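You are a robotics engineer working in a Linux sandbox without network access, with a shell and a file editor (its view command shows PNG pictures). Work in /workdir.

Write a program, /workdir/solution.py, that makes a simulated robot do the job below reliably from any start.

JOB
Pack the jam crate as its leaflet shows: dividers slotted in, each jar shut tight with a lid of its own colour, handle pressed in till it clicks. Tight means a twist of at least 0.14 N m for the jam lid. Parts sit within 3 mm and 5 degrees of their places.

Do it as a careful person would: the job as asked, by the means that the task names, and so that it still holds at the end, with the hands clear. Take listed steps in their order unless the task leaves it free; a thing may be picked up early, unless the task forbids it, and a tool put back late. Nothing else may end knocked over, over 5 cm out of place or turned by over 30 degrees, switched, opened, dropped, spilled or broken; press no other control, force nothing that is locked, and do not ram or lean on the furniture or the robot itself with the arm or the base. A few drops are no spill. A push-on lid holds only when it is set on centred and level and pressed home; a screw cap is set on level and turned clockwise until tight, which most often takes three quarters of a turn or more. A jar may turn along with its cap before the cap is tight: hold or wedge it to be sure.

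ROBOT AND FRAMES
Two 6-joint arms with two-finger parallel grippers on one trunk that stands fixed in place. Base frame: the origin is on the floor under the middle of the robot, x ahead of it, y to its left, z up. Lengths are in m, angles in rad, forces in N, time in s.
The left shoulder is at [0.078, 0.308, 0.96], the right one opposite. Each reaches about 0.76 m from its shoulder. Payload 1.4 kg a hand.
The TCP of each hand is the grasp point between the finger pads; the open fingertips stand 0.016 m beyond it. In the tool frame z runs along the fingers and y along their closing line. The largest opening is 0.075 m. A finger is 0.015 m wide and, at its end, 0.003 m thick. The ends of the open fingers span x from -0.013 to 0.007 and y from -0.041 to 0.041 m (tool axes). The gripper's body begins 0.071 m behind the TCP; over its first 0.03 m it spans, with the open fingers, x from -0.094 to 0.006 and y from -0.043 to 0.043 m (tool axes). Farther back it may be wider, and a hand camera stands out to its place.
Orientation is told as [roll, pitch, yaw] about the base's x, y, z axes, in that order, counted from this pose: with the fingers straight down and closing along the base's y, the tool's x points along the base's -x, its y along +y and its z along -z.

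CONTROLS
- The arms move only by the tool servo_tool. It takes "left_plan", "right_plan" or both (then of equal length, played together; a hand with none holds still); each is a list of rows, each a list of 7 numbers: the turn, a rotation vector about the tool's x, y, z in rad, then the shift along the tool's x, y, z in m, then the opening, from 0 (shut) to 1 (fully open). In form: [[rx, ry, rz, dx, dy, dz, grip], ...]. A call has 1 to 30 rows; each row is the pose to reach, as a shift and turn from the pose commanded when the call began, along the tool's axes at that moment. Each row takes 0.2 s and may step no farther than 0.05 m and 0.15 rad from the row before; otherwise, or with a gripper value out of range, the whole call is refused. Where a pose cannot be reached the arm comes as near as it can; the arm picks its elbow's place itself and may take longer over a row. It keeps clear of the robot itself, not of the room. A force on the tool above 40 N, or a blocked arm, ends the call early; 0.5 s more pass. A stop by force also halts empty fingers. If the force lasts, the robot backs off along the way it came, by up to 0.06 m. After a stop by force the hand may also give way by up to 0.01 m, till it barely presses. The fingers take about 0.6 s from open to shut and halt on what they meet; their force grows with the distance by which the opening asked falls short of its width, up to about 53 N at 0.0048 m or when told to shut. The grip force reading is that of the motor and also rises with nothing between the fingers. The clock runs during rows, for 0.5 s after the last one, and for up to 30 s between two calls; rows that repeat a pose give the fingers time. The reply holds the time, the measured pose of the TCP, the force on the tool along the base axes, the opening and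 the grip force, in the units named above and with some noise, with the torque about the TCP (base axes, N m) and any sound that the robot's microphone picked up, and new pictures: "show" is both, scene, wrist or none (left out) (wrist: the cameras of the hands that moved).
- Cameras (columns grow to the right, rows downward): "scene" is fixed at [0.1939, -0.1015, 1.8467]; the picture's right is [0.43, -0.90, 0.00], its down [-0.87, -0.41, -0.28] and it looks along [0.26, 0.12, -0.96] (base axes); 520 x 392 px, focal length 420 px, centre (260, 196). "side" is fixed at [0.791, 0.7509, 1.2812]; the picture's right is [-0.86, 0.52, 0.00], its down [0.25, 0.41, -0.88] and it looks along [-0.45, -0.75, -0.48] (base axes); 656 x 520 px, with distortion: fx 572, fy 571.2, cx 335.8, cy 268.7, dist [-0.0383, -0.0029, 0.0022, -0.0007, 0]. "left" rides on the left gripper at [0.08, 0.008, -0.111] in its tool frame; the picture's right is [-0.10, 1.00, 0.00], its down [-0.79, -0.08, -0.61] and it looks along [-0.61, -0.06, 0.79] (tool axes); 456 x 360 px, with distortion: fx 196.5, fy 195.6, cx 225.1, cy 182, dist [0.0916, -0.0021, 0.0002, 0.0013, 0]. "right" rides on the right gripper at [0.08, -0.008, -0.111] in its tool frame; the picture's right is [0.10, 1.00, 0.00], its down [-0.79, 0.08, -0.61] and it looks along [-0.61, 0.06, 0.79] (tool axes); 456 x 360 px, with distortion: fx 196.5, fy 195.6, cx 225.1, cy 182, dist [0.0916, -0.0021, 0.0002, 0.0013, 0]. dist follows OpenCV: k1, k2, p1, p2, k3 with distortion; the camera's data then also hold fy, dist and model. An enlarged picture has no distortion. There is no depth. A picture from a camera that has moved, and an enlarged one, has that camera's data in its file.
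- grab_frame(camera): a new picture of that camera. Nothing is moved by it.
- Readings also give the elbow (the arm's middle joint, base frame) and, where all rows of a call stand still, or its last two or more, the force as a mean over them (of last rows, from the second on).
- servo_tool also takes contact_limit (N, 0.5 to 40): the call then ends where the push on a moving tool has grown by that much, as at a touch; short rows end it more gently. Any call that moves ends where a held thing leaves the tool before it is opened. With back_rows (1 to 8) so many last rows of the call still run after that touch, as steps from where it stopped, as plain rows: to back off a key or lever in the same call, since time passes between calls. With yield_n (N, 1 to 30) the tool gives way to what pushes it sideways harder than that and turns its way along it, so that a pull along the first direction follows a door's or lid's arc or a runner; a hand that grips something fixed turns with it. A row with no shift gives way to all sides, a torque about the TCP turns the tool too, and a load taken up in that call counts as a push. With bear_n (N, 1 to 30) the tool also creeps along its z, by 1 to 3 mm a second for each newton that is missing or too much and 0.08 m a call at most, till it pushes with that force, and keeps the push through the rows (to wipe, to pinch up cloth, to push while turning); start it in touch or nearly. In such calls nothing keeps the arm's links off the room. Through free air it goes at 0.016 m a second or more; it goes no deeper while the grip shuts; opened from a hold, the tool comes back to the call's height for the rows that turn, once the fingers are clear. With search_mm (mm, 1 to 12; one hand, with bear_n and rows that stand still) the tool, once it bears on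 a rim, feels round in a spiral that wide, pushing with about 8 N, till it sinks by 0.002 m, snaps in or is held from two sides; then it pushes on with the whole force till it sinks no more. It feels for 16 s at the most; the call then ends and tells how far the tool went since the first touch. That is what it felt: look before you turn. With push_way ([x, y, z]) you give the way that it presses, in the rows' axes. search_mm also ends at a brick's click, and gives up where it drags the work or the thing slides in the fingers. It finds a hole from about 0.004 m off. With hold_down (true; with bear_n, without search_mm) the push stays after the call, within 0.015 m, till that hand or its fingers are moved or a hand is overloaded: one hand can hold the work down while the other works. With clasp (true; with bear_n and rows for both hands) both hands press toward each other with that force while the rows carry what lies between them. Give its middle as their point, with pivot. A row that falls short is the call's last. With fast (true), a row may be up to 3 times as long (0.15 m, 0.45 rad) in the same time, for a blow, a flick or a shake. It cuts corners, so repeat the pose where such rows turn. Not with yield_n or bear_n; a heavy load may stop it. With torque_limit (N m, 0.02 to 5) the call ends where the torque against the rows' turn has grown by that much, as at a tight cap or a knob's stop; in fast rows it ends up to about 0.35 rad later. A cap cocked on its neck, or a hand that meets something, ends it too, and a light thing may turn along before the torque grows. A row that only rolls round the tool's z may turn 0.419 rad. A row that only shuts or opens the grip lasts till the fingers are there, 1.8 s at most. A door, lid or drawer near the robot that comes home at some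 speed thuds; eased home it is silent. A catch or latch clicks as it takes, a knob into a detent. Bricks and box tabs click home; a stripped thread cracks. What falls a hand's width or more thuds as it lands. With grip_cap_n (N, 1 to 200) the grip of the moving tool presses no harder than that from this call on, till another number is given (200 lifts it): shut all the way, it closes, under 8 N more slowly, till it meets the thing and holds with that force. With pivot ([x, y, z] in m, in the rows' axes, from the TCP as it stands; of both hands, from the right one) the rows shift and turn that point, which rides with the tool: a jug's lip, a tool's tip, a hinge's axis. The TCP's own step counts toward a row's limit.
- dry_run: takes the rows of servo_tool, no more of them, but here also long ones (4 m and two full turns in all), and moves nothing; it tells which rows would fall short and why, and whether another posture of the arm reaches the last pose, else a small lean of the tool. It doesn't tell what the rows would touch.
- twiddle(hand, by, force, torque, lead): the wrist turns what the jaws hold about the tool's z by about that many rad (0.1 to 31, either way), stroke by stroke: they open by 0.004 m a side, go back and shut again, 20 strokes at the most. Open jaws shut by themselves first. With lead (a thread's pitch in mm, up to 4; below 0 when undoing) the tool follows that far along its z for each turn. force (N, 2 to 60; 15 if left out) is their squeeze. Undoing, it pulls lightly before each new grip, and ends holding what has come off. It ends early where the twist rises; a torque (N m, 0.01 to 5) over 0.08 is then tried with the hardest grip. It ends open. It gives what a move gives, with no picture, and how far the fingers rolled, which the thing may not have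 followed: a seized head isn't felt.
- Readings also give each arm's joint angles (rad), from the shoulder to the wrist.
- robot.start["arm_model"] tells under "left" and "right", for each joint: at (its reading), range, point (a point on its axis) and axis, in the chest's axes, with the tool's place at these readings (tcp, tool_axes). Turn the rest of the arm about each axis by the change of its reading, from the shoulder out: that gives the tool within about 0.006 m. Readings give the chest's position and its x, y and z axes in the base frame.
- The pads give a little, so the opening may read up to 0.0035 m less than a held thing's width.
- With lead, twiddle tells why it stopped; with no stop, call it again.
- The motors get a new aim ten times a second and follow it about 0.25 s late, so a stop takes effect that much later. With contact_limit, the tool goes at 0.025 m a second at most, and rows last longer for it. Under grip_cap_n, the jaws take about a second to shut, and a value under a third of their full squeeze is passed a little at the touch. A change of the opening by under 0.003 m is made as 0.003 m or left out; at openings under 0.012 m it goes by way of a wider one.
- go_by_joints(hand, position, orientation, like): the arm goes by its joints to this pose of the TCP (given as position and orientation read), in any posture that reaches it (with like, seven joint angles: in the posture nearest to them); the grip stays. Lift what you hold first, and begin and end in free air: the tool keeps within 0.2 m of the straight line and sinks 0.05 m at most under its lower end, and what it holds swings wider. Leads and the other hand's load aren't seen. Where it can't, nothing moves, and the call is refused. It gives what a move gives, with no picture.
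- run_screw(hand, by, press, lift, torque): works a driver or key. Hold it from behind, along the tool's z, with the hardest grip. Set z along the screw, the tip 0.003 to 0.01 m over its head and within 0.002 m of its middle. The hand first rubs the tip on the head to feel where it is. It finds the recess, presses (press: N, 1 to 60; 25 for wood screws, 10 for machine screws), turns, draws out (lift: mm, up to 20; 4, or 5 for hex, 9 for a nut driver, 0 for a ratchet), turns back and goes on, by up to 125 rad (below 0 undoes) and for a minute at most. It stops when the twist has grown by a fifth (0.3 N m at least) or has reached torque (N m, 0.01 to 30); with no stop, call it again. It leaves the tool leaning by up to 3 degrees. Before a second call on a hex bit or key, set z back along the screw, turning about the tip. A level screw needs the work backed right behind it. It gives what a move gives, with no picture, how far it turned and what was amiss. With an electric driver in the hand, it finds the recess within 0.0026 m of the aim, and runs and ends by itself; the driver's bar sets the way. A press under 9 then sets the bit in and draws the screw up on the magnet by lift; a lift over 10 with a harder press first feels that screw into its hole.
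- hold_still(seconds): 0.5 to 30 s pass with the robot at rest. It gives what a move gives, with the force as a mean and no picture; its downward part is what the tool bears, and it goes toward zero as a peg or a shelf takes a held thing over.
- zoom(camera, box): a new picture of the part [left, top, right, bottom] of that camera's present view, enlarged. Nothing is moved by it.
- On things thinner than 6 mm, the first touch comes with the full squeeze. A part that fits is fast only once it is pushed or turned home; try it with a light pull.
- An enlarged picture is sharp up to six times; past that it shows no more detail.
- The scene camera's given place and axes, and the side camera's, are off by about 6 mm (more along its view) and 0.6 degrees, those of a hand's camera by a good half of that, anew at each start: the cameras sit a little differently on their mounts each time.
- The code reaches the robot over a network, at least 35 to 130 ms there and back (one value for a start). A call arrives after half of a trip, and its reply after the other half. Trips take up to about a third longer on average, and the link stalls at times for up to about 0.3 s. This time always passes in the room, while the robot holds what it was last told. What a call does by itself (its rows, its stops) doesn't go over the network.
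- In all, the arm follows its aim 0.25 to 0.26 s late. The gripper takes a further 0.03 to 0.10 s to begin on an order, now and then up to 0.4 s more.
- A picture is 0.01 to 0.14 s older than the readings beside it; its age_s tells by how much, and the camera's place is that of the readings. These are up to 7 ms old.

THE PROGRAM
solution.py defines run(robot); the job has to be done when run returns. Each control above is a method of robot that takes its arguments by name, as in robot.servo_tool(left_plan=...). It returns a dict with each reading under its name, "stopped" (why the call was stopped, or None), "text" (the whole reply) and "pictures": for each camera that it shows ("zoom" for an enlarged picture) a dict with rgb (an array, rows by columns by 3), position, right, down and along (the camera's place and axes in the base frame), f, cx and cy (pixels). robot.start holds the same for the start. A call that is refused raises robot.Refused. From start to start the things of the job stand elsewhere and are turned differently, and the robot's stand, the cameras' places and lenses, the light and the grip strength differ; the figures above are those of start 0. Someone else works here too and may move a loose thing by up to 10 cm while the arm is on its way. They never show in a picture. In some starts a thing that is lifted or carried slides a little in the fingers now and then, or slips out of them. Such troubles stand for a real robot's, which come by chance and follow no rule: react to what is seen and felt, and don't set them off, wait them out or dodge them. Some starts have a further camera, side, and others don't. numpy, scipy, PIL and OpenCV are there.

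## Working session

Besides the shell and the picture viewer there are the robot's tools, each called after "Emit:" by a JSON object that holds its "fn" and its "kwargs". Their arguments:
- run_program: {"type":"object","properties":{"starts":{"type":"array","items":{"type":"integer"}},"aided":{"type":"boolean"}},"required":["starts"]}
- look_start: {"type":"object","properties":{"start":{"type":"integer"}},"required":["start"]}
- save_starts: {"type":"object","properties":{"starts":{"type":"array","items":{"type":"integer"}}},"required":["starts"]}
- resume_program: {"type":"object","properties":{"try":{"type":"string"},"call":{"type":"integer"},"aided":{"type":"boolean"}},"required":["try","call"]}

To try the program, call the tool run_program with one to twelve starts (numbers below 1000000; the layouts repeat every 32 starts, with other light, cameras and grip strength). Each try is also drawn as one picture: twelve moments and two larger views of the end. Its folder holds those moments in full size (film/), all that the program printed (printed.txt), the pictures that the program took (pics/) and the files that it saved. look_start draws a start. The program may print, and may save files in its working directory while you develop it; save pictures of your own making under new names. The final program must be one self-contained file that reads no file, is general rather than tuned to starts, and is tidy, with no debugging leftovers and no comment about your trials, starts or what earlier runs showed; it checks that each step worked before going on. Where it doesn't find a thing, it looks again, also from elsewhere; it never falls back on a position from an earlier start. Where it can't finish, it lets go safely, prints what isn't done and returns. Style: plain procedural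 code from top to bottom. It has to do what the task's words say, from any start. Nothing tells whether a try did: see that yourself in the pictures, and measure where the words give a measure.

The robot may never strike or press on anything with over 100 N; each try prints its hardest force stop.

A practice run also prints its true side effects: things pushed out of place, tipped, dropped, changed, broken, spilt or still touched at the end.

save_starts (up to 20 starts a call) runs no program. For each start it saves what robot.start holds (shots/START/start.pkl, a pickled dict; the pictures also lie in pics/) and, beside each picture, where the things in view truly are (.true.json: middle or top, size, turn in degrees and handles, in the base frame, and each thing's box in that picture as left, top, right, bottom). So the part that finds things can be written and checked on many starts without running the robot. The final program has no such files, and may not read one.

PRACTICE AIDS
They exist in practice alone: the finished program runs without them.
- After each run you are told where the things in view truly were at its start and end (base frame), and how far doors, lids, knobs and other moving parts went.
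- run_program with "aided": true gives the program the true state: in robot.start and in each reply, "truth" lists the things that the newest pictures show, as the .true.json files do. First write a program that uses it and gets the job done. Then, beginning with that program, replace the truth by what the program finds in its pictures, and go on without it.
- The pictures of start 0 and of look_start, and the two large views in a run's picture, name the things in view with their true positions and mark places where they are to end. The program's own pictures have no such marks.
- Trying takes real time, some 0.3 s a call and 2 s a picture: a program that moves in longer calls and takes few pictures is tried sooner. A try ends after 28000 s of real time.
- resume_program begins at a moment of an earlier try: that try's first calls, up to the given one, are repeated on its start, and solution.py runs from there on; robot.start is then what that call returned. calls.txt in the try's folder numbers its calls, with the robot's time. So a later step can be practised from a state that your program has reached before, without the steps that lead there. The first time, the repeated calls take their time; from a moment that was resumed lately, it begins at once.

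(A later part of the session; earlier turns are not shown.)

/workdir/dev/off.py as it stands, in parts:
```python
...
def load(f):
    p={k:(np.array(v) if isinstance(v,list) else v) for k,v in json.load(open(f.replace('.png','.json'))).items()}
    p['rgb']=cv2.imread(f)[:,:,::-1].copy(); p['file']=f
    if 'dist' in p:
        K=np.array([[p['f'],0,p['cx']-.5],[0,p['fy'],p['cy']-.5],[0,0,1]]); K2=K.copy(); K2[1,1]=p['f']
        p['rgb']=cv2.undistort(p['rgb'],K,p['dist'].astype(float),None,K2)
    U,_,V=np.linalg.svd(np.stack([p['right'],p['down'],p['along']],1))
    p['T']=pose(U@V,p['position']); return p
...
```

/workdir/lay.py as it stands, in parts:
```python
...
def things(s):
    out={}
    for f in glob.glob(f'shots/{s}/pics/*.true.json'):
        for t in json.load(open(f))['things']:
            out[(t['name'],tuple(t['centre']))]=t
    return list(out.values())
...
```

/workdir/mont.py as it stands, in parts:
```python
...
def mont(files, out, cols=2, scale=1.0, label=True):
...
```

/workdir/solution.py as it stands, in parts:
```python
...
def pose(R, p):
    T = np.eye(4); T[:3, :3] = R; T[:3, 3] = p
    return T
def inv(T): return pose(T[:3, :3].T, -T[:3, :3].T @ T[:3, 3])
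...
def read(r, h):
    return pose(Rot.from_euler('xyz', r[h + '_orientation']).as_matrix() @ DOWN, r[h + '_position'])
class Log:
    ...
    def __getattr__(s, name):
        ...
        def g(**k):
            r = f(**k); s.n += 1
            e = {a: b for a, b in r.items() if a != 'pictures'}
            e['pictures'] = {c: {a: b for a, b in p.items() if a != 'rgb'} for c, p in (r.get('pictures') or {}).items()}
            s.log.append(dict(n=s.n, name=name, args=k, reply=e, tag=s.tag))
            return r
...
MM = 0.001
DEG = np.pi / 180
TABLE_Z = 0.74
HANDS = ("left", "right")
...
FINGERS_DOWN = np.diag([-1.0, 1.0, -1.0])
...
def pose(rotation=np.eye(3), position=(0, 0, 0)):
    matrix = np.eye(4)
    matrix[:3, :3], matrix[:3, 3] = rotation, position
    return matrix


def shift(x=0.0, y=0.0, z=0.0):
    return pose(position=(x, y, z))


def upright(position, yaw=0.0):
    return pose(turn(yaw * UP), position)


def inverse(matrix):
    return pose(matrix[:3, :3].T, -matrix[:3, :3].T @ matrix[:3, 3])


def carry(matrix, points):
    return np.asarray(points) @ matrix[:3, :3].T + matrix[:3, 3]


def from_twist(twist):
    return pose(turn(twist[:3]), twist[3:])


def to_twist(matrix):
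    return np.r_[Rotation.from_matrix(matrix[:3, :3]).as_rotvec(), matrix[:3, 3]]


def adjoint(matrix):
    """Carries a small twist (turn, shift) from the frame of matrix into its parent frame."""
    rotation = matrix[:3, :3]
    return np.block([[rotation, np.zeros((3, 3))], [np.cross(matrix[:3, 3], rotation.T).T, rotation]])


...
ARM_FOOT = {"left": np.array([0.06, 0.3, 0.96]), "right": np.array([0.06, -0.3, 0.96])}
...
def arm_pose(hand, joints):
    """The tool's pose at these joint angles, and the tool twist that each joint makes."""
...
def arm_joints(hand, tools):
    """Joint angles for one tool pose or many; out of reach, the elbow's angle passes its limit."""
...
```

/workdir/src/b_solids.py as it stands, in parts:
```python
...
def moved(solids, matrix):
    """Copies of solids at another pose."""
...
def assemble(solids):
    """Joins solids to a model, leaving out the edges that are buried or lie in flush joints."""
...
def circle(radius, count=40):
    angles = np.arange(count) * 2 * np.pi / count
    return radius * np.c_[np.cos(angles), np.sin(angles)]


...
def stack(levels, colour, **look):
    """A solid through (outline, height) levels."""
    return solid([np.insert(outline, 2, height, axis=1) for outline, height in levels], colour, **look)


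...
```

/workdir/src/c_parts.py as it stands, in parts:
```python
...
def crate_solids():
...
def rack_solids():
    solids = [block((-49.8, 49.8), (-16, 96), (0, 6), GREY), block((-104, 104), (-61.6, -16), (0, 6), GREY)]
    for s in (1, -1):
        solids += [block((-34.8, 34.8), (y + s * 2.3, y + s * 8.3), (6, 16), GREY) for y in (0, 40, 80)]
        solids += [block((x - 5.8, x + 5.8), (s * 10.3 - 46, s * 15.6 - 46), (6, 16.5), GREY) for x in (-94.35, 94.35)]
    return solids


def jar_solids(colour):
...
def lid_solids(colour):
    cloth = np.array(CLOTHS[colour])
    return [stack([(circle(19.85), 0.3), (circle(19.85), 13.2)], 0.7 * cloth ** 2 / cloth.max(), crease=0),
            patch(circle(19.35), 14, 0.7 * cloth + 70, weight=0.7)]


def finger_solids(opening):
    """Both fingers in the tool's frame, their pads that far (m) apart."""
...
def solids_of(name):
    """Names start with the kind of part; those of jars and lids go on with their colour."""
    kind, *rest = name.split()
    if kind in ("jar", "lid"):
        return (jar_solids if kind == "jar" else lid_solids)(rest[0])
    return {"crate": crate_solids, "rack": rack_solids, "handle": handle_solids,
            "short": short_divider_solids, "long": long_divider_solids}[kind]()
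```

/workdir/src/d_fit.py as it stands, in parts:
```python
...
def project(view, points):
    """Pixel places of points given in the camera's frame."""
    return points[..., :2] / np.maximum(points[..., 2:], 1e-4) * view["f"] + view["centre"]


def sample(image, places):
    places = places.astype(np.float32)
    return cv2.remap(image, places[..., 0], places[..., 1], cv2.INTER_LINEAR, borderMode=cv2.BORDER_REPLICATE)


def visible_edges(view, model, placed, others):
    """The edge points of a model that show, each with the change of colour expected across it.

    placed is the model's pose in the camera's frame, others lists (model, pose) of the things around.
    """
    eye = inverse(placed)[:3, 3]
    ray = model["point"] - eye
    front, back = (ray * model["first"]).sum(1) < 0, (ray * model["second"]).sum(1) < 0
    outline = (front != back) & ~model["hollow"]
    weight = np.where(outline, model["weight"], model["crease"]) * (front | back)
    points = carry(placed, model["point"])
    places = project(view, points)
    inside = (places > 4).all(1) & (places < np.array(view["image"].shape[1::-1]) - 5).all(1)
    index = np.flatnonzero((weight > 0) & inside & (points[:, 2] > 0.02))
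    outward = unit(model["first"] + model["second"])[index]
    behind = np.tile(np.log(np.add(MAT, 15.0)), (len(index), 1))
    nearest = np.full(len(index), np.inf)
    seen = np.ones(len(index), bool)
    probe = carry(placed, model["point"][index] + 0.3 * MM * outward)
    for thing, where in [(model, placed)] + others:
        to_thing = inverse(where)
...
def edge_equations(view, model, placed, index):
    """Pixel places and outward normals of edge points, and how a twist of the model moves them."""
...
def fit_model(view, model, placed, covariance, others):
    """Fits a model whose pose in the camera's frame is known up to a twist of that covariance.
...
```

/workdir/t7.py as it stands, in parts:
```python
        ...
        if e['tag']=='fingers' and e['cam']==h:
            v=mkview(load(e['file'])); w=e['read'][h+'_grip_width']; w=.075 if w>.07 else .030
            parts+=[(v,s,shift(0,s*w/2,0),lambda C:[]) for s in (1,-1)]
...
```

View /workdir/v/a.png

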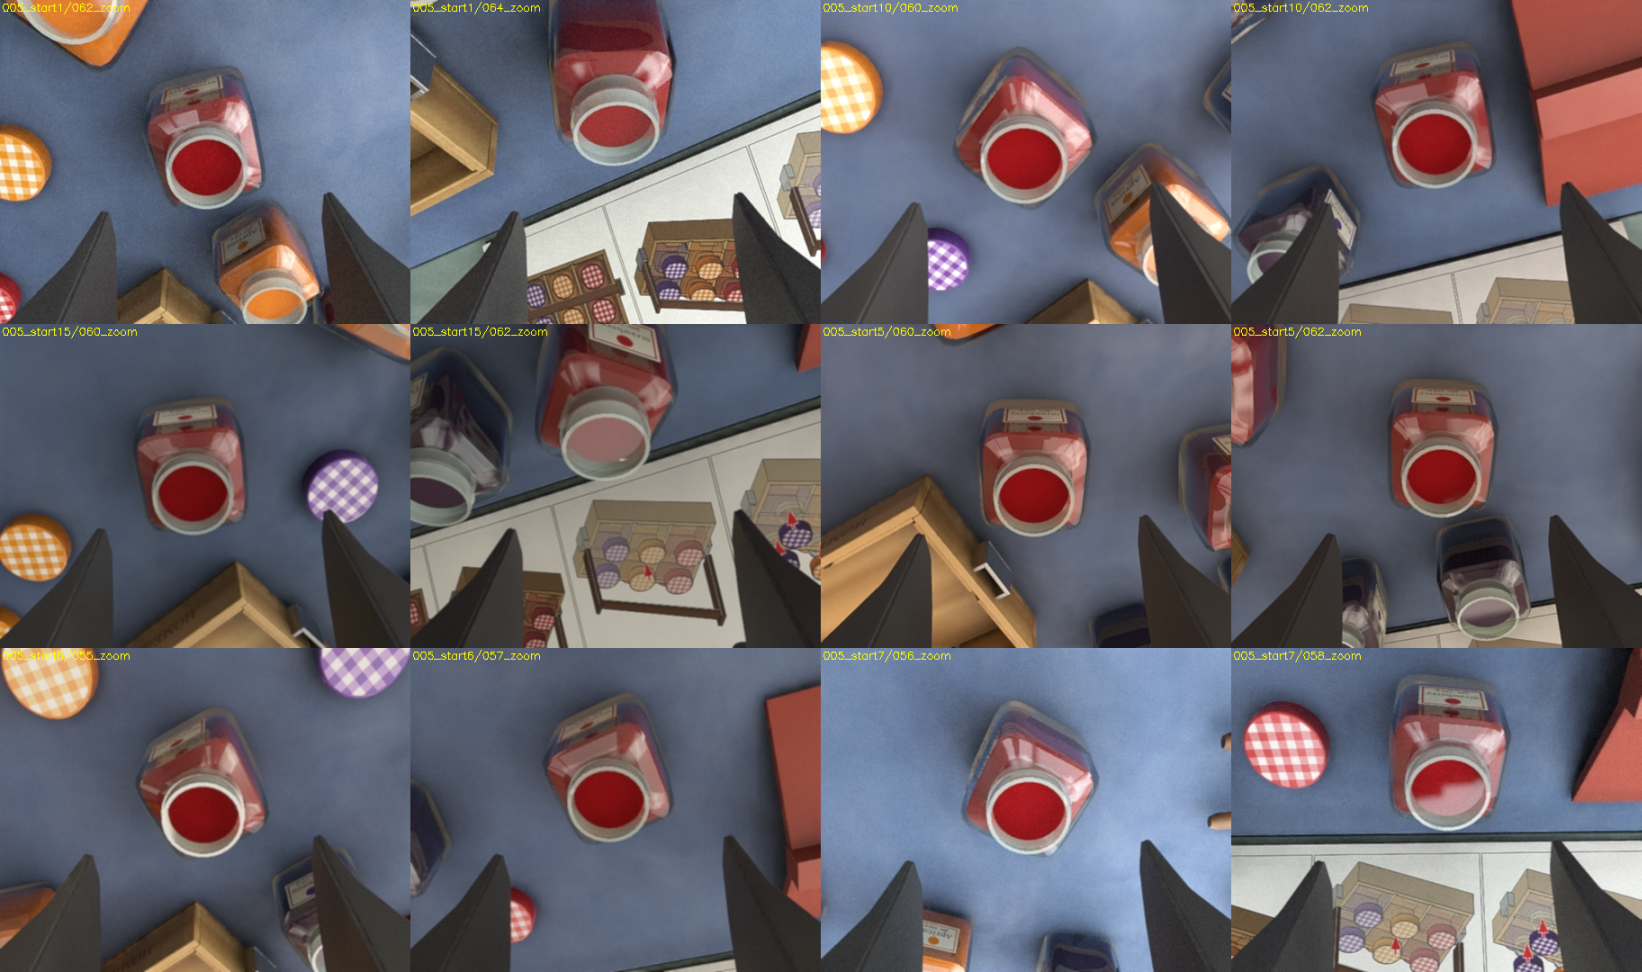

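```bash
cd /workdir; cat > src/f_filter.py <<'E'
# ---------------------------------------------------------------- what is known: a tree of frames under one Kalman filter

frames = {}
models = {}
readings = {}
covariance = np.zeros((180, 180))
HAND_DRIFT = np.array([0.4 * DEG, 0.5 * DEG, 0.3 * DEG, 2 * MM, 2 * MM, 2 * MM])


def spread(tilt, yaw, level, height):
    """Standard deviations of a pose, from degrees and mm."""
    return np.array([tilt * DEG, tilt * DEG, yaw * DEG, level * MM, level * MM, height * MM])


def locate(name):
    """A frame's pose in the base frame, and the twist that each of the filter's states gives it."""
    if name is None:
        return np.eye(4), np.zeros((6, len(covariance)))
    frame = frames[name]
    above, effect = locate(frame["parent"])
    local, own = arm_pose(frame["read"] + frame["offsets"]) if "offsets" in frame else (frame["pose"], np.eye(6))
    effect = adjoint(inverse(local)) @ effect
    effect[:, frame["slot"]] = own
    return above @ local, effect


def relative(name, base):
    (matrix, effect), (base_matrix, base_effect) = locate(name), locate(base)
    matrix = inverse(base_matrix) @ matrix
    return matrix, effect - adjoint(inverse(matrix)) @ base_effect


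def place(name, base=None):
    return relative(name, base)[0]


def loosen(name, doubt):
    """Lets a frame have moved by about this twist, given along the base axes."""
    slot, axes = frames[name]["slot"], np.kron(np.eye(2), place(name)[:3, :3].T)
    covariance[slot, slot] += axes * doubt ** 2 @ axes.T


def set_frame(name, parent, local, doubt):
    """Starts the estimate of a frame afresh."""
    frame = frames.setdefault(name, {"slot": slice(6 * len(frames), 6 * len(frames) + 6)})
    frame.update(parent=parent, pose=local)
    covariance[frame["slot"]] = covariance[:, frame["slot"]] = 0
    loosen(name, doubt)


def attach(name, parent):
    """From now on the frame rides with another parent."""
    local, effect = relative(name, parent)
    frames[name].update(parent=parent, pose=local)
    covariance[frames[name]["slot"]] = effect @ covariance
    covariance[:, frames[name]["slot"]] = covariance @ effect.T


def correct(effect, information, pull, final=True):
    """Takes in a measured twist, given as its information matrix and that matrix times the twist."""
    shared = covariance @ effect.T
    gain = shared @ np.linalg.inv(np.eye(len(effect)) + information @ effect @ shared)
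    change = gain @ pull
    for frame in frames.values():
        if "offsets" in frame:
            frame["offsets"] = frame["offsets"] + change[frame["slot"]]
        else:
            frame["pose"] = frame["pose"] @ from_twist(change[frame["slot"]])
    if final:
        covariance[:] -= gain @ information @ shared.T
        covariance[:] = (covariance + covariance.T) / 2


def assume(name, base, local, doubt):
    """Takes in that a frame lies at this pose from base, to within doubt along its own axes."""
    now, effect = relative(name, base)
    correct(effect, np.diag(doubt ** -2.0), to_twist(inverse(now) @ local) / doubt ** 2)


def note_tool(hand, tool):
    """Takes in a tool pose as the motors read it; the hand's own error changes as the arm moves."""
    arm, frame = frames[hand + " joints"], frames[hand]
    joints = arm_joints(inverse(ARM_FOOT[hand]) @ tool)
    kept = np.exp(-0.5 * np.linalg.norm(joints - arm["read"]))
    arm["read"] = joints
    frame["pose"] = from_twist(kept * to_twist(frame["pose"]))
    covariance[frame["slot"]] *= kept
    covariance[:, frame["slot"]] *= kept
    covariance[frame["slot"], frame["slot"]] += np.diag((1 - kept ** 2) * HAND_DRIFT ** 2)


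def read_tool(reply, hand):
    rotation = Rotation.from_euler("xyz", reply[hand + "_orientation"]).as_matrix()
    return pose(rotation @ FINGERS_DOWN, reply[hand + "_position"])


def note(reply):
    """Takes in the readings of a move and hands the reply on."""
    readings.update(reply)
    for hand in HANDS:
        note_tool(hand, read_tool(reply, hand))
    return reply


def camera_pose(picture):
    left, _, right = np.linalg.svd(np.transpose([picture[axis] for axis in ("right", "down", "along")]))
    return pose(left @ right, picture["position"])


def set_up_frames(start):
    for table in (frames, models, readings):
        table.clear()
    readings.update(start)
    for camera, picture in start["pictures"].items():
        if camera in HANDS:
            tool = read_tool(start, camera)
            mount = inverse(tool) @ camera_pose(picture)
            set_frame(camera + " foot", None, ARM_FOOT[camera], spread(1.5, 1.5, 6, 6))
            set_frame(camera + " joints", camera + " foot", np.eye(4), np.full(6, 2.5 * DEG))
            frames[camera + " joints"].update(read=arm_joints(inverse(ARM_FOOT[camera]) @ tool), offsets=np.zeros(6))
            set_frame(camera, camera + " joints", np.eye(4), HAND_DRIFT)
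            set_frame(camera + " camera", camera, mount, spread(0.3, 0.3, 3, 3))
            frames[camera + " camera"].update(mount=mount, lens=picture)
        else:
            set_frame(camera + " camera", None, camera_pose(picture), spread(0.6, 0.6, 6, 12))
            frames[camera + " camera"].update(lens=picture)
E
cat > src/g_look.py <<'E'
# ---------------------------------------------------------------- looking

GOOD_FIT = 0.45
ON_TABLE = spread(0.1, 4, 4, 0.1)
WORK_AREA = ((0.18, 0.76), (-0.56, 0.42))


def take_view(robot, camera, points):
    """An enlarged picture around points of the base frame, or None where they are out of sight."""
    frame = frames[camera + " camera"]
    lens = frame["lens"]
    size = np.array(lens["rgb"].shape[1::-1], float)
    seen = carry(inverse(place(camera + " camera")), points)
    flat = (seen[:, :2] / np.maximum(seen[:, 2:], 0.02)).clip(-2, 2)
    flat *= 1 + lens.get("dist", [0])[0] * (flat ** 2).sum(1, keepdims=True)
    pixels = (flat * lens["f"] + (lens["cx"], lens["cy"])).clip(0, size)
    if np.ptp(pixels, axis=0).min() < 1:
        return None
    half = size / 2 * np.clip(1.1 * (np.ptp(pixels, axis=0) / size).max(), 1 / 6, 1)
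    middle = np.clip((pixels.min(0) + pixels.max(0)) / 2, half, size - half)
    box = np.r_[middle - half, middle + half].round()
    picture = robot.zoom(camera=camera, box=[int(side) for side in box])["pictures"]["zoom"]
    if camera in HANDS:
        note_tool(camera, camera_pose(picture) @ inverse(frame["mount"]))
    return {"camera": camera + " camera", "image": cv2.GaussianBlur(np.asarray(picture["rgb"], np.float32), (0, 0), 0.7),
            "f": picture["f"], "centre": np.array([picture["cx"], picture["cy"]]) - 0.5}


def model_of(name):
    if name in HANDS:
        return assemble(finger_solids(readings[name + "_grip_width"]))
    return models[name]


def around(camera, name):
    """The models and poses of all but the named thing, as a camera sees them."""
    return [(model_of(other), place(other, camera)) for other in [*models, *HANDS] if other != name]


def fit_view(view, name, least=GOOD_FIT):
    """Fits a thing to a picture and, where the fit is good, takes it in. Returns the fit's quality."""
    model = model_of(name)
    middle, size = model["point"].mean(0), model["point"].std(0).max() * 1.5
    for last in (False, True):
        placed, effect = relative(name, view["camera"])
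        sight = middle - inverse(placed)[:3, 3]
        blur = max(0.15 * MM, 0.3 * np.linalg.norm(sight) / view["f"])
        bias = np.diag(np.repeat([blur / size, blur], 3) ** 2)
        bias[3:, 3:] += np.outer(sight, sight) * (0.7 * blur / size) ** 2
        bias = adjoint(shift(*middle)) @ bias @ adjoint(shift(*middle)).T
        prior = 2 * effect @ covariance @ effect.T + 4 * bias
        twist, information, quality = fit_model(view, model, placed, prior, around(view["camera"], name))
        if quality < least:
            return quality
        final = last or np.linalg.norm(twist[3:]) + size * np.linalg.norm(twist[:3]) < 4 * MM
        damping = np.linalg.inv(np.eye(6) + information @ bias)
        correct(effect, damping @ information, damping @ (information + np.linalg.inv(prior)) @ twist, final)
        if final:
            return quality


def measure(robot, camera, name, least=GOOD_FIT):
    """Looks at a thing where it should be. Returns whether it is there."""
    placed, effect = relative(name, camera + " camera")
    margin = 4 * MM + 2.5 * np.sqrt(np.diag(effect @ covariance @ effect.T)[3:].max())
    points = carry(place(name), model_of(name)["point"])
    view = take_view(robot, camera, np.concatenate([points + margin * way for way in np.r_[np.eye(3), -np.eye(3)]]))
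    return view is not None and fit_view(view, name, least) >= least


def table_grid(step, area=WORK_AREA):
    xs, ys = (np.arange(low, high, step) for low, high in area)
    return np.stack(np.meshgrid(xs, ys, [TABLE_Z], indexing="ij"), -1)[:, :, 0]


def search_scores(view, model, rest, spots):
    """How well the colour steps of a picture suit a model that lies in the pose rest on each spot."""
    to_camera = inverse(place(view["camera"]))
    placed = to_camera @ shift(*spots.mean((0, 1))) @ rest
    index, cues, weight = visible_edges(view, model, placed, [], border=-np.inf)
    chosen = np.flatnonzero(cues.any(1) & (weight > 0.4))
    chosen = chosen[::1 + len(chosen) // 70]
    normals = edge_equations(view, model, placed, index[chosen])[1] * 2.5 * MM * view["f"] / placed[2, 3]
    edges = carry(rest, model["point"][index[chosen]]) @ to_camera[:3, :3].T
    places = project(view, carry(to_camera, spots.reshape(-1, 1, 3)).astype(np.float32) + edges.astype(np.float32))
    step = sample(view["soft"], places + normals) - sample(view["soft"], places - normals)
    shown = ((places > 0) & (places < view["image"].shape[1::-1])).all(2)
    scores = np.tanh(np.einsum("snc,nc->sn", step, cues[chosen]) / 0.3) * shown
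    return scores.mean(1).reshape(spots.shape[:2])


def search(view, shapes, rests, area=WORK_AREA):
    """The likeliest poses on the table for any of these models in any of these resting poses, best first."""
    width = 1.5 * MM * view["f"] / (place(view["camera"])[2, 3] - TABLE_Z)
    view["soft"] = np.log(cv2.GaussianBlur(view["image"], (0, 0), width) + 15)
    spots, choices = table_grid(4 * MM, area), list(itertools.product(shapes, rests))
    strips = np.array_split(spots, 1 + spots.shape[1] // 90, axis=1)
    scores = np.array([np.hstack([search_scores(view, *choice, strip) for strip in strips]) for choice in choices])
    best = scores.max(0).astype(np.float32)
    peaks = np.argwhere((best == cv2.dilate(best, np.ones((9, 9)))) & (best > 0.25))
    return [shift(*spots[row, column]) @ choices[scores[:, row, column].argmax()][1]
            for row, column in sorted(peaks, key=lambda peak: -best[tuple(peak)])]


def colours_at(view, points):
    return sample(view["image"], project(view, carry(inverse(place(view["camera"])), points)))


def top_colour(view, where, height):
    """The colour of a lid's top or of the jam in a jar's mouth, and whether it is checked."""
    disc = np.array([np.insert(circle(radius * MM), 2, height, axis=1) for radius in (2, 4, 6, 8, 10)])
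    colours = colours_at(view, carry(where, disc)).reshape(-1, 3)
    red, green, blue = colours.mean(0)
    name = "purple" if red < 1.1 * blue else "orange" if green - blue > 0.2 * (red - blue) else "red"
    return name, colours.std(0).max() > 12
E
python3 - <<'E'
s=open('/workdir/src/d_fit.py').read()
s=s.replace("def visible_edges(view, model, placed, others):","def visible_edges(view, model, placed, others, border=4):")
s=s.replace('inside = (places > 4).all(1) & (places < np.array(view["image"].shape[1::-1]) - 5).all(1)','inside = ((places > border) & (places < np.array(view["image"].shape[1::-1]) - 1 - border)).all(1)')
open('/workdir/src/d_fit.py','w').write(s)
E
cat > build.py <<'E'
import glob,sys
def core(): return '\n\n\n'.join(open(f).read().strip('\n') for f in sorted(glob.glob('/workdir/src/*.py')))+'\n'
if __name__=='__main__':
    s=core()
    for f in sys.argv[1:]: s+='\n\n'+open('/workdir/dev/'+f).read()
    open('/workdir/solution.py','w').write(s); compile(s,'solution.py','exec'); print(len(s.splitlines()),'lines')
E
cat > t13.py <<'E'
from dev.off import *
import build,time,lay
exec(compile(build.core(),'core','exec'))
ims=[]
for s in range(16):
    st=pickle.load(open(f'shots/{s}/start.pkl','rb')); set_up_frames(st); p=st['pictures']['scene']; tr=lay.things(s)
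    view=dict(camera='scene camera',image=cv2.GaussianBlur(p['rgb'].astype(np.float32),(0,0),.7),f=p['f'],centre=np.array([p['cx'],p['cy']])-.5)
    rack=assemble(rack_solids()+sum((moved(solids_of(n),T) for n,T in RACK_PLACES.items()),[]))
    out=[];t0=time.time()
    for kind,shapes,yaws in (('crate',[assemble(crate_solids())],range(0,180,6)),('long',[rack],range(-36,37,6)),('jar',[assemble(jar_solids(c)) for c in JAMS],range(0,90,22)),('lid',[assemble(lid_solids(c)) for c in JAMS],[0])):
        C=search(view,shapes,[upright((0,0,0),y*DEG) for y in yaws])
        for t in tr:
            if kind in t['name']:
                d=[np.linalg.norm(c[:2,3]-t['centre'][:2]) for c in C]; k=[i for i,x in enumerate(d) if x<.03]
                out.append(k[0] if k else -1)
        out.append('|%d'%len(C))
    print(s,out,round(time.time()-t0,1))
    ims.append(colours_at(view,table_grid(.002))[::-1,::-1,::-1].astype(np.uint8))
mont(ims,'v/a.png',4,.9)
E
python3 t13.py
```

```text
0 [0, '|10', 0, '|1', 4, 9, 3, 0, -1, -1, '|12', 1, 0, 3, 2, 6, 5, '|13'] 10.1
1 [0, '|11', -1, '|0', 2, 1, 3, 0, 4, 6, '|10', 3, 2, 1, 0, 5, 4, '|8'] 11.1
2 [0, '|9', 0, '|2', 0, 2, 1, 3, 9, -1, '|10', 3, 2, 0, 1, 4, 5, '|6'] 10.1
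3 [0, '|2', 0, '|1', -1, 4, 0, 1, -1, -1, '|5', 3, 0, 2, 1, 4, 5, '|7'] 9.5
4 [0, '|13', 0, '|1', 0, 3, 2, 1, -1, 4, '|8', 0, 3, 1, 2, 6, 5, '|10'] 9.9
5 [0, '|5', 0, '|2', 2, 1, 0, -1, -1, 4, '|11', 2, 3, 0, 1, 5, 4, '|10'] 10.4
6 [0, '|6', -1, '|0', 5, -1, 0, 2, -1, 1, '|14', 3, 1, 0, 2, 4, 6, '|10'] 11.7
7 [0, '|5', 0, '|3', -1, 2, 0, 1, -1, -1, '|3', 1, 0, 2, -1, -1, 3, '|7'] 11.4
8 [0, '|14', 0, '|3', 0, 4, 3, 2, -1, 1, '|6', 3, 2, 1, 0, 4, 6, '|8'] 12.0
9 [0, '|15', 0, '|2', 3, 2, 0, 1, 4, 5, '|8', 2, 0, 3, 1, 5, 4, '|6'] 11.8
10 [0, '|4', 0, '|3', 0, 3, 1, 2, -1, -1, '|6', 6, 1, 0, -1, 4, 2, '|11'] 10.6
11 [0, '|3', 0, '|2', 0, 7, 3, -1, -1, -1, '|8', 1, 2, 0, 3, 6, 5, '|8'] 10.9
12 [0, '|9', 0, '|1', 3, 2, 0, 1, -1, -1, '|6', 2, 0, 3, 1, 4, -1, '|5'] 10.3
13 [0, '|5', 0, '|1', 2, -1, 0, 1, -1, -1, '|7', 3, 0, 2, 1, 4, -1, '|6'] 10.5
14 [0, '|6', 0, '|1', 2, 5, 1, 0, -1, -1, '|7', 0, 2, 1, 3, 6, 5, '|12'] 10.7
15 [0, '|13', 0, '|3', 4, 3, 2, 1, 5, 0, '|13', 1, 2, 0, 3, 7, 9, '|14'] 9.3
```

View /workdir/v/a.png

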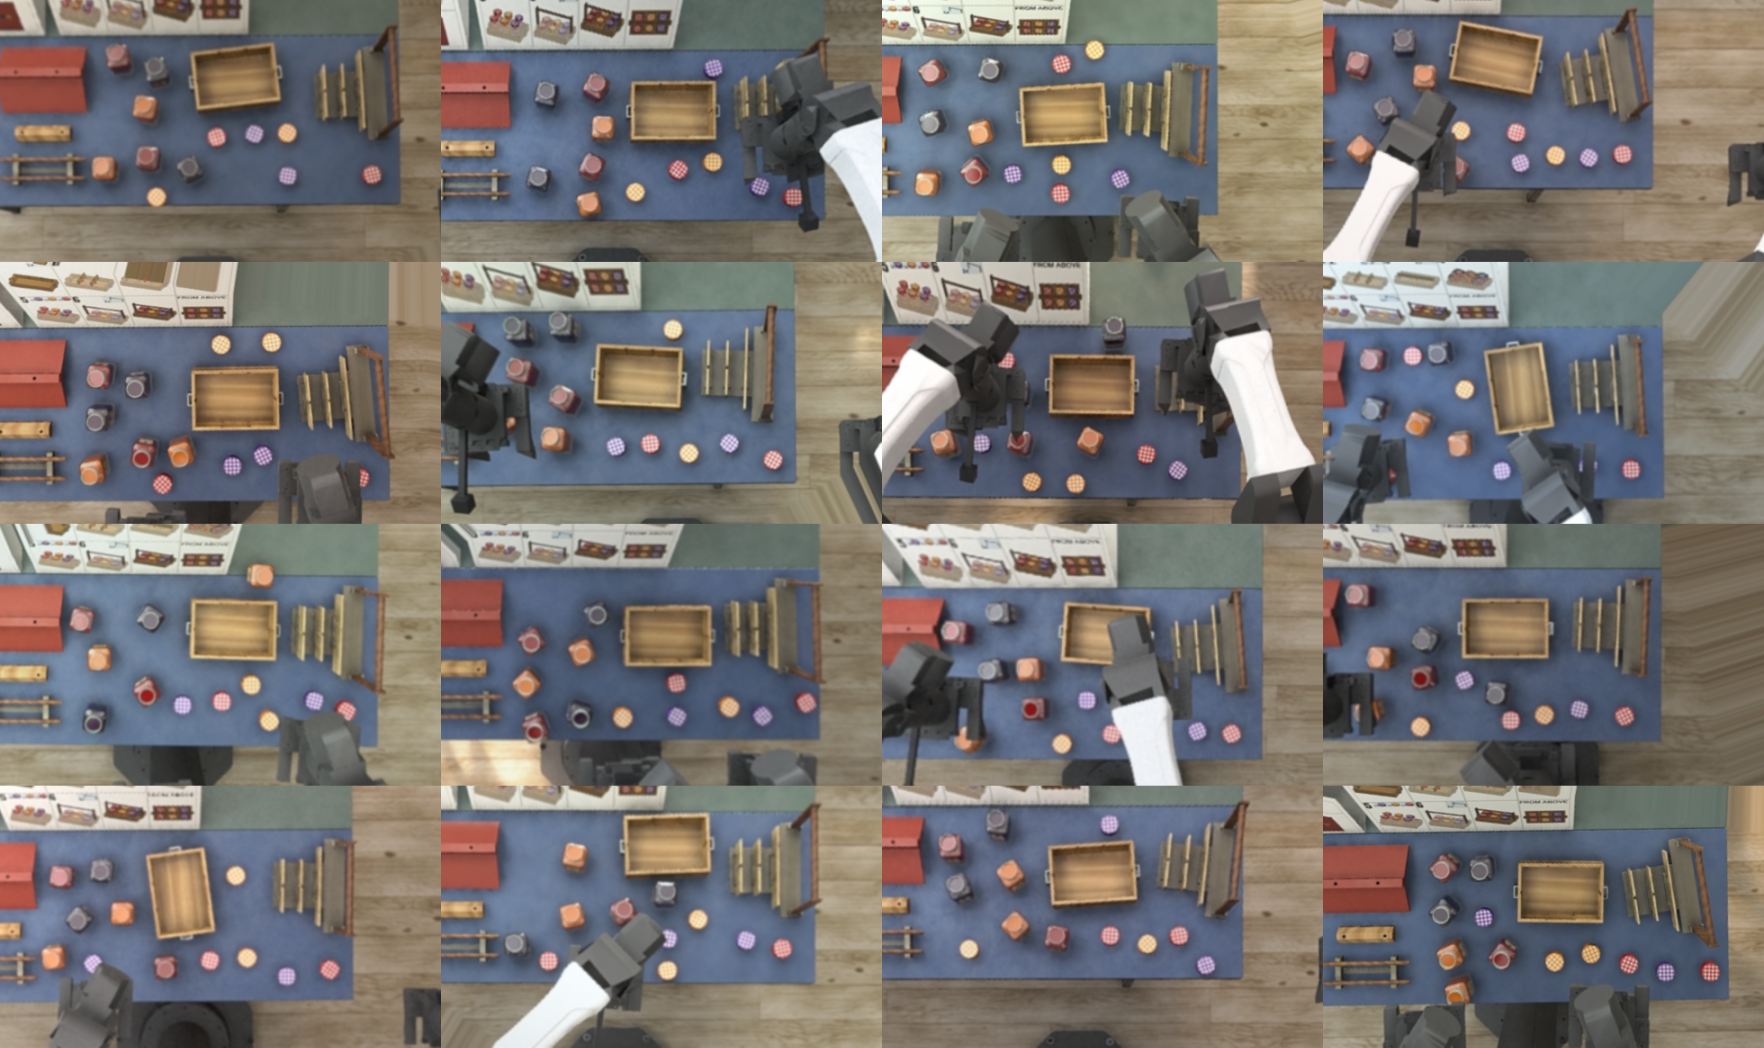

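```bash
cd /workdir; python3 - <<'E'
s=open('src/d_fit.py').read()
s=s.replace("def visible_edges(view, model, placed, others, border=4):","def visible_edges(view, model, placed, others):")
s=s.replace('inside = ((places > border) & (places < np.array(view["image"].shape[1::-1]) - 1 - border)).all(1)','inside = ((places > 4) & (places < np.array(view["image"].shape[1::-1]) - 5)).all(1)')
open('src/d_fit.py','w').write(s)
s=open('src/g_look.py').read()
a=s.index('def table_grid'); b=s.index('def top_colour')
s=s[:a]+'''def colours_at(view, points):
    """The picture's colours at rows of points of the base frame; grey where they are out of the picture."""
    places = project(view, carry(inverse(place(view["camera"])), points))
    shown = ((places > 0) & (places < view["image"].shape[1::-1])).all(-1, keepdims=True)
    return np.where(shown, sample(view["image"], places), 128.0)


def mat_map(view):
    """For each spot of the table's grid, how much it looks like bare mat (0 to 1)."""
    logs = np.log(cv2.blur(colours_at(view, SPOTS), (2, 2)) + 5)
    blueness = logs[..., 1:] - logs[..., :1]
    bluish = (blueness > (0.05, 0.2)).all(-1)
    usual = np.median(blueness[bluish], axis=0) if bluish.any() else 1.0
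    return (2.5 * (blueness / usual).min(-1) - 0.7).clip(0, 1).astype(np.float32)


def silhouette(model, where, eye):
    """The spots of the table's grid that a model hides from an eye."""
    mask = np.zeros(SPOTS.shape[:2], np.uint8)
    for part in model["solids"]:
        rays = carry(where, part["corners"]) - eye
        cells = (eye + rays * (TABLE_Z - eye[2]) / np.minimum(rays[:, 2:], -0.01) - SPOTS[0, 0])[:, 1::-1] / GRID
        cv2.fillConvexPoly(mask, cv2.convexHull((8 * cells).round().astype(np.int32)), 1, shift=3)
    return mask


def search(view, model, rests):
    """Poses on the table, best first, at which the model's outline matches a gap in the mat."""
    bare, eye = mat_map(view), place(view["camera"])[:3, 3]
    middle = np.array(bare.shape) // 2
    scores = np.zeros((len(rests), *bare.shape), np.float32)
    for rows, columns in itertools.product(*(np.array_split(np.arange(n), 1 + n // 70) for n in bare.shape)):
        tile = np.ix_(rows, columns)
        for score, rest in zip(scores, rests):
            inside = silhouette(model, shift(*SPOTS[tuple(middle)]) @ rest, eye + SPOTS[tuple(middle)] - SPOTS[tile].mean((0, 1)))
            border = cv2.dilate(inside, np.ones((5, 5))) - inside
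            left, top, width, height = cv2.boundingRect(np.r_[np.argwhere(border), [middle]][:, ::-1].astype(np.int32))
            kernel = (border / border.sum() - inside / inside.sum())[top:top + height, left:left + width]
            score[tile] = cv2.filter2D(bare, -1, kernel, anchor=(int(middle[1] - left), int(middle[0] - top)))[tile]
    best = scores.max(0)
    peaks = np.argwhere((best == cv2.dilate(best, np.ones((13, 13)))) & (best > 0.3))
    return [shift(*SPOTS[row, column]) @ rests[scores[:, row, column].argmax()]
            for row, column in sorted(peaks, key=lambda peak: -best[tuple(peak)])]


'''+s[b:]
s=s.replace("WORK_AREA = ((0.18, 0.76), (-0.56, 0.42))\n","""GRID = 3 * MM
SPOTS = np.stack(np.meshgrid(np.arange(0.18, 0.76, GRID), np.arange(-0.58, 0.44, GRID), [TABLE_Z], indexing="ij"), -1)[:, :, 0]
""")
open('src/g_look.py','w').write(s)
s=open('t13.py').read()
s=s.replace("[assemble(crate_solids())]","assemble(crate_solids())").replace("[rack]","rack").replace("[assemble(jar_solids(c)) for c in JAMS]","assemble(jar_solids('red'))").replace("[assemble(lid_solids(c)) for c in JAMS]","assemble(lid_solids('red'))")
s=s.replace("colours_at(view,table_grid(.002))[::-1,::-1,::-1].astype(np.uint8)","np.repeat((mat_map(view)[::-1,::-1,None]*255).astype(np.uint8),3,2)").replace("4,.9)","4,1)")
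open('t13.py','w').write(s)
E
python3 t13.py
```

```text
0 [0, '|16', 0, '|3', 0, 1, 4, 5, 2, 3, '|52', 7, 5, 8, 6, 0, 2, '|40'] 2.7
1 [0, '|28', -1, '|4', 0, 1, 2, 4, 3, 5, '|31', 6, 8, 7, 3, 1, 0, '|37'] 2.8
2 [0, '|47', 0, '|6', 4, 1, 3, 0, 2, 5, '|53', 4, 3, 5, 6, 0, 1, '|38'] 2.7
3 [0, '|12', 0, '|9', 25, 0, 10, 9, 1, 8, '|59', 5, 4, 7, 3, 1, 2, '|31'] 2.7
4 [0, '|25', 0, '|17', 1, 5, 7, 3, 0, 2, '|55', 3, 9, 8, 20, 0, 1, '|44'] 2.7
5 [1, '|35', 0, '|14', 0, 2, 1, -1, 33, 3, '|55', 5, 3, 2, 4, 0, 1, '|29'] 2.5
6 [25, '|74', -1, '|14', 0, -1, 21, 1, 24, 31, '|37', -1, 7, 5, 6, 2, 4, '|27'] 2.6
7 [3, '|14', 0, '|16', -1, 1, 2, 0, 11, 4, '|35', 2, 3, 6, -1, 15, 0, '|30'] 2.7
8 [0, '|29', 0, '|7', 0, 2, 28, 1, 3, 10, '|35', 3, 7, 5, 4, 1, 0, '|32'] 2.7
9 [1, '|29', 0, '|7', 9, 0, 2, 4, 1, 3, '|28', 8, 3, 5, 4, 1, 0, '|32'] 2.6
10 [5, '|25', 0, '|9', 0, 12, 2, 9, 1, 8, '|24', 5, 3, 2, -1, 1, 0, '|27'] 2.6
11 [7, '|25', 0, '|9', 4, 2, 3, 23, 1, 0, '|52', 5, 3, 4, 2, 0, 1, '|31'] 2.6
12 [2, '|19', 0, '|10', 1, 2, 23, 11, 5, 0, '|38', 6, 3, 12, 7, 0, 1, '|35'] 2.8
13 [4, '|16', 0, '|9', 5, -1, 2, 0, 1, 6, '|47', 5, 3, 7, 4, 0, 1, '|31'] 2.8
14 [3, '|23', 0, '|12', 4, 0, 17, 2, 1, 3, '|35', 4, 7, 5, 3, 0, 1, '|36'] 2.7
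15 [0, '|18', 0, '|9', 1, 0, 2, 5, 3, 4, '|91', 7, 2, 5, 11, 1, 0, '|47'] 2.6
```

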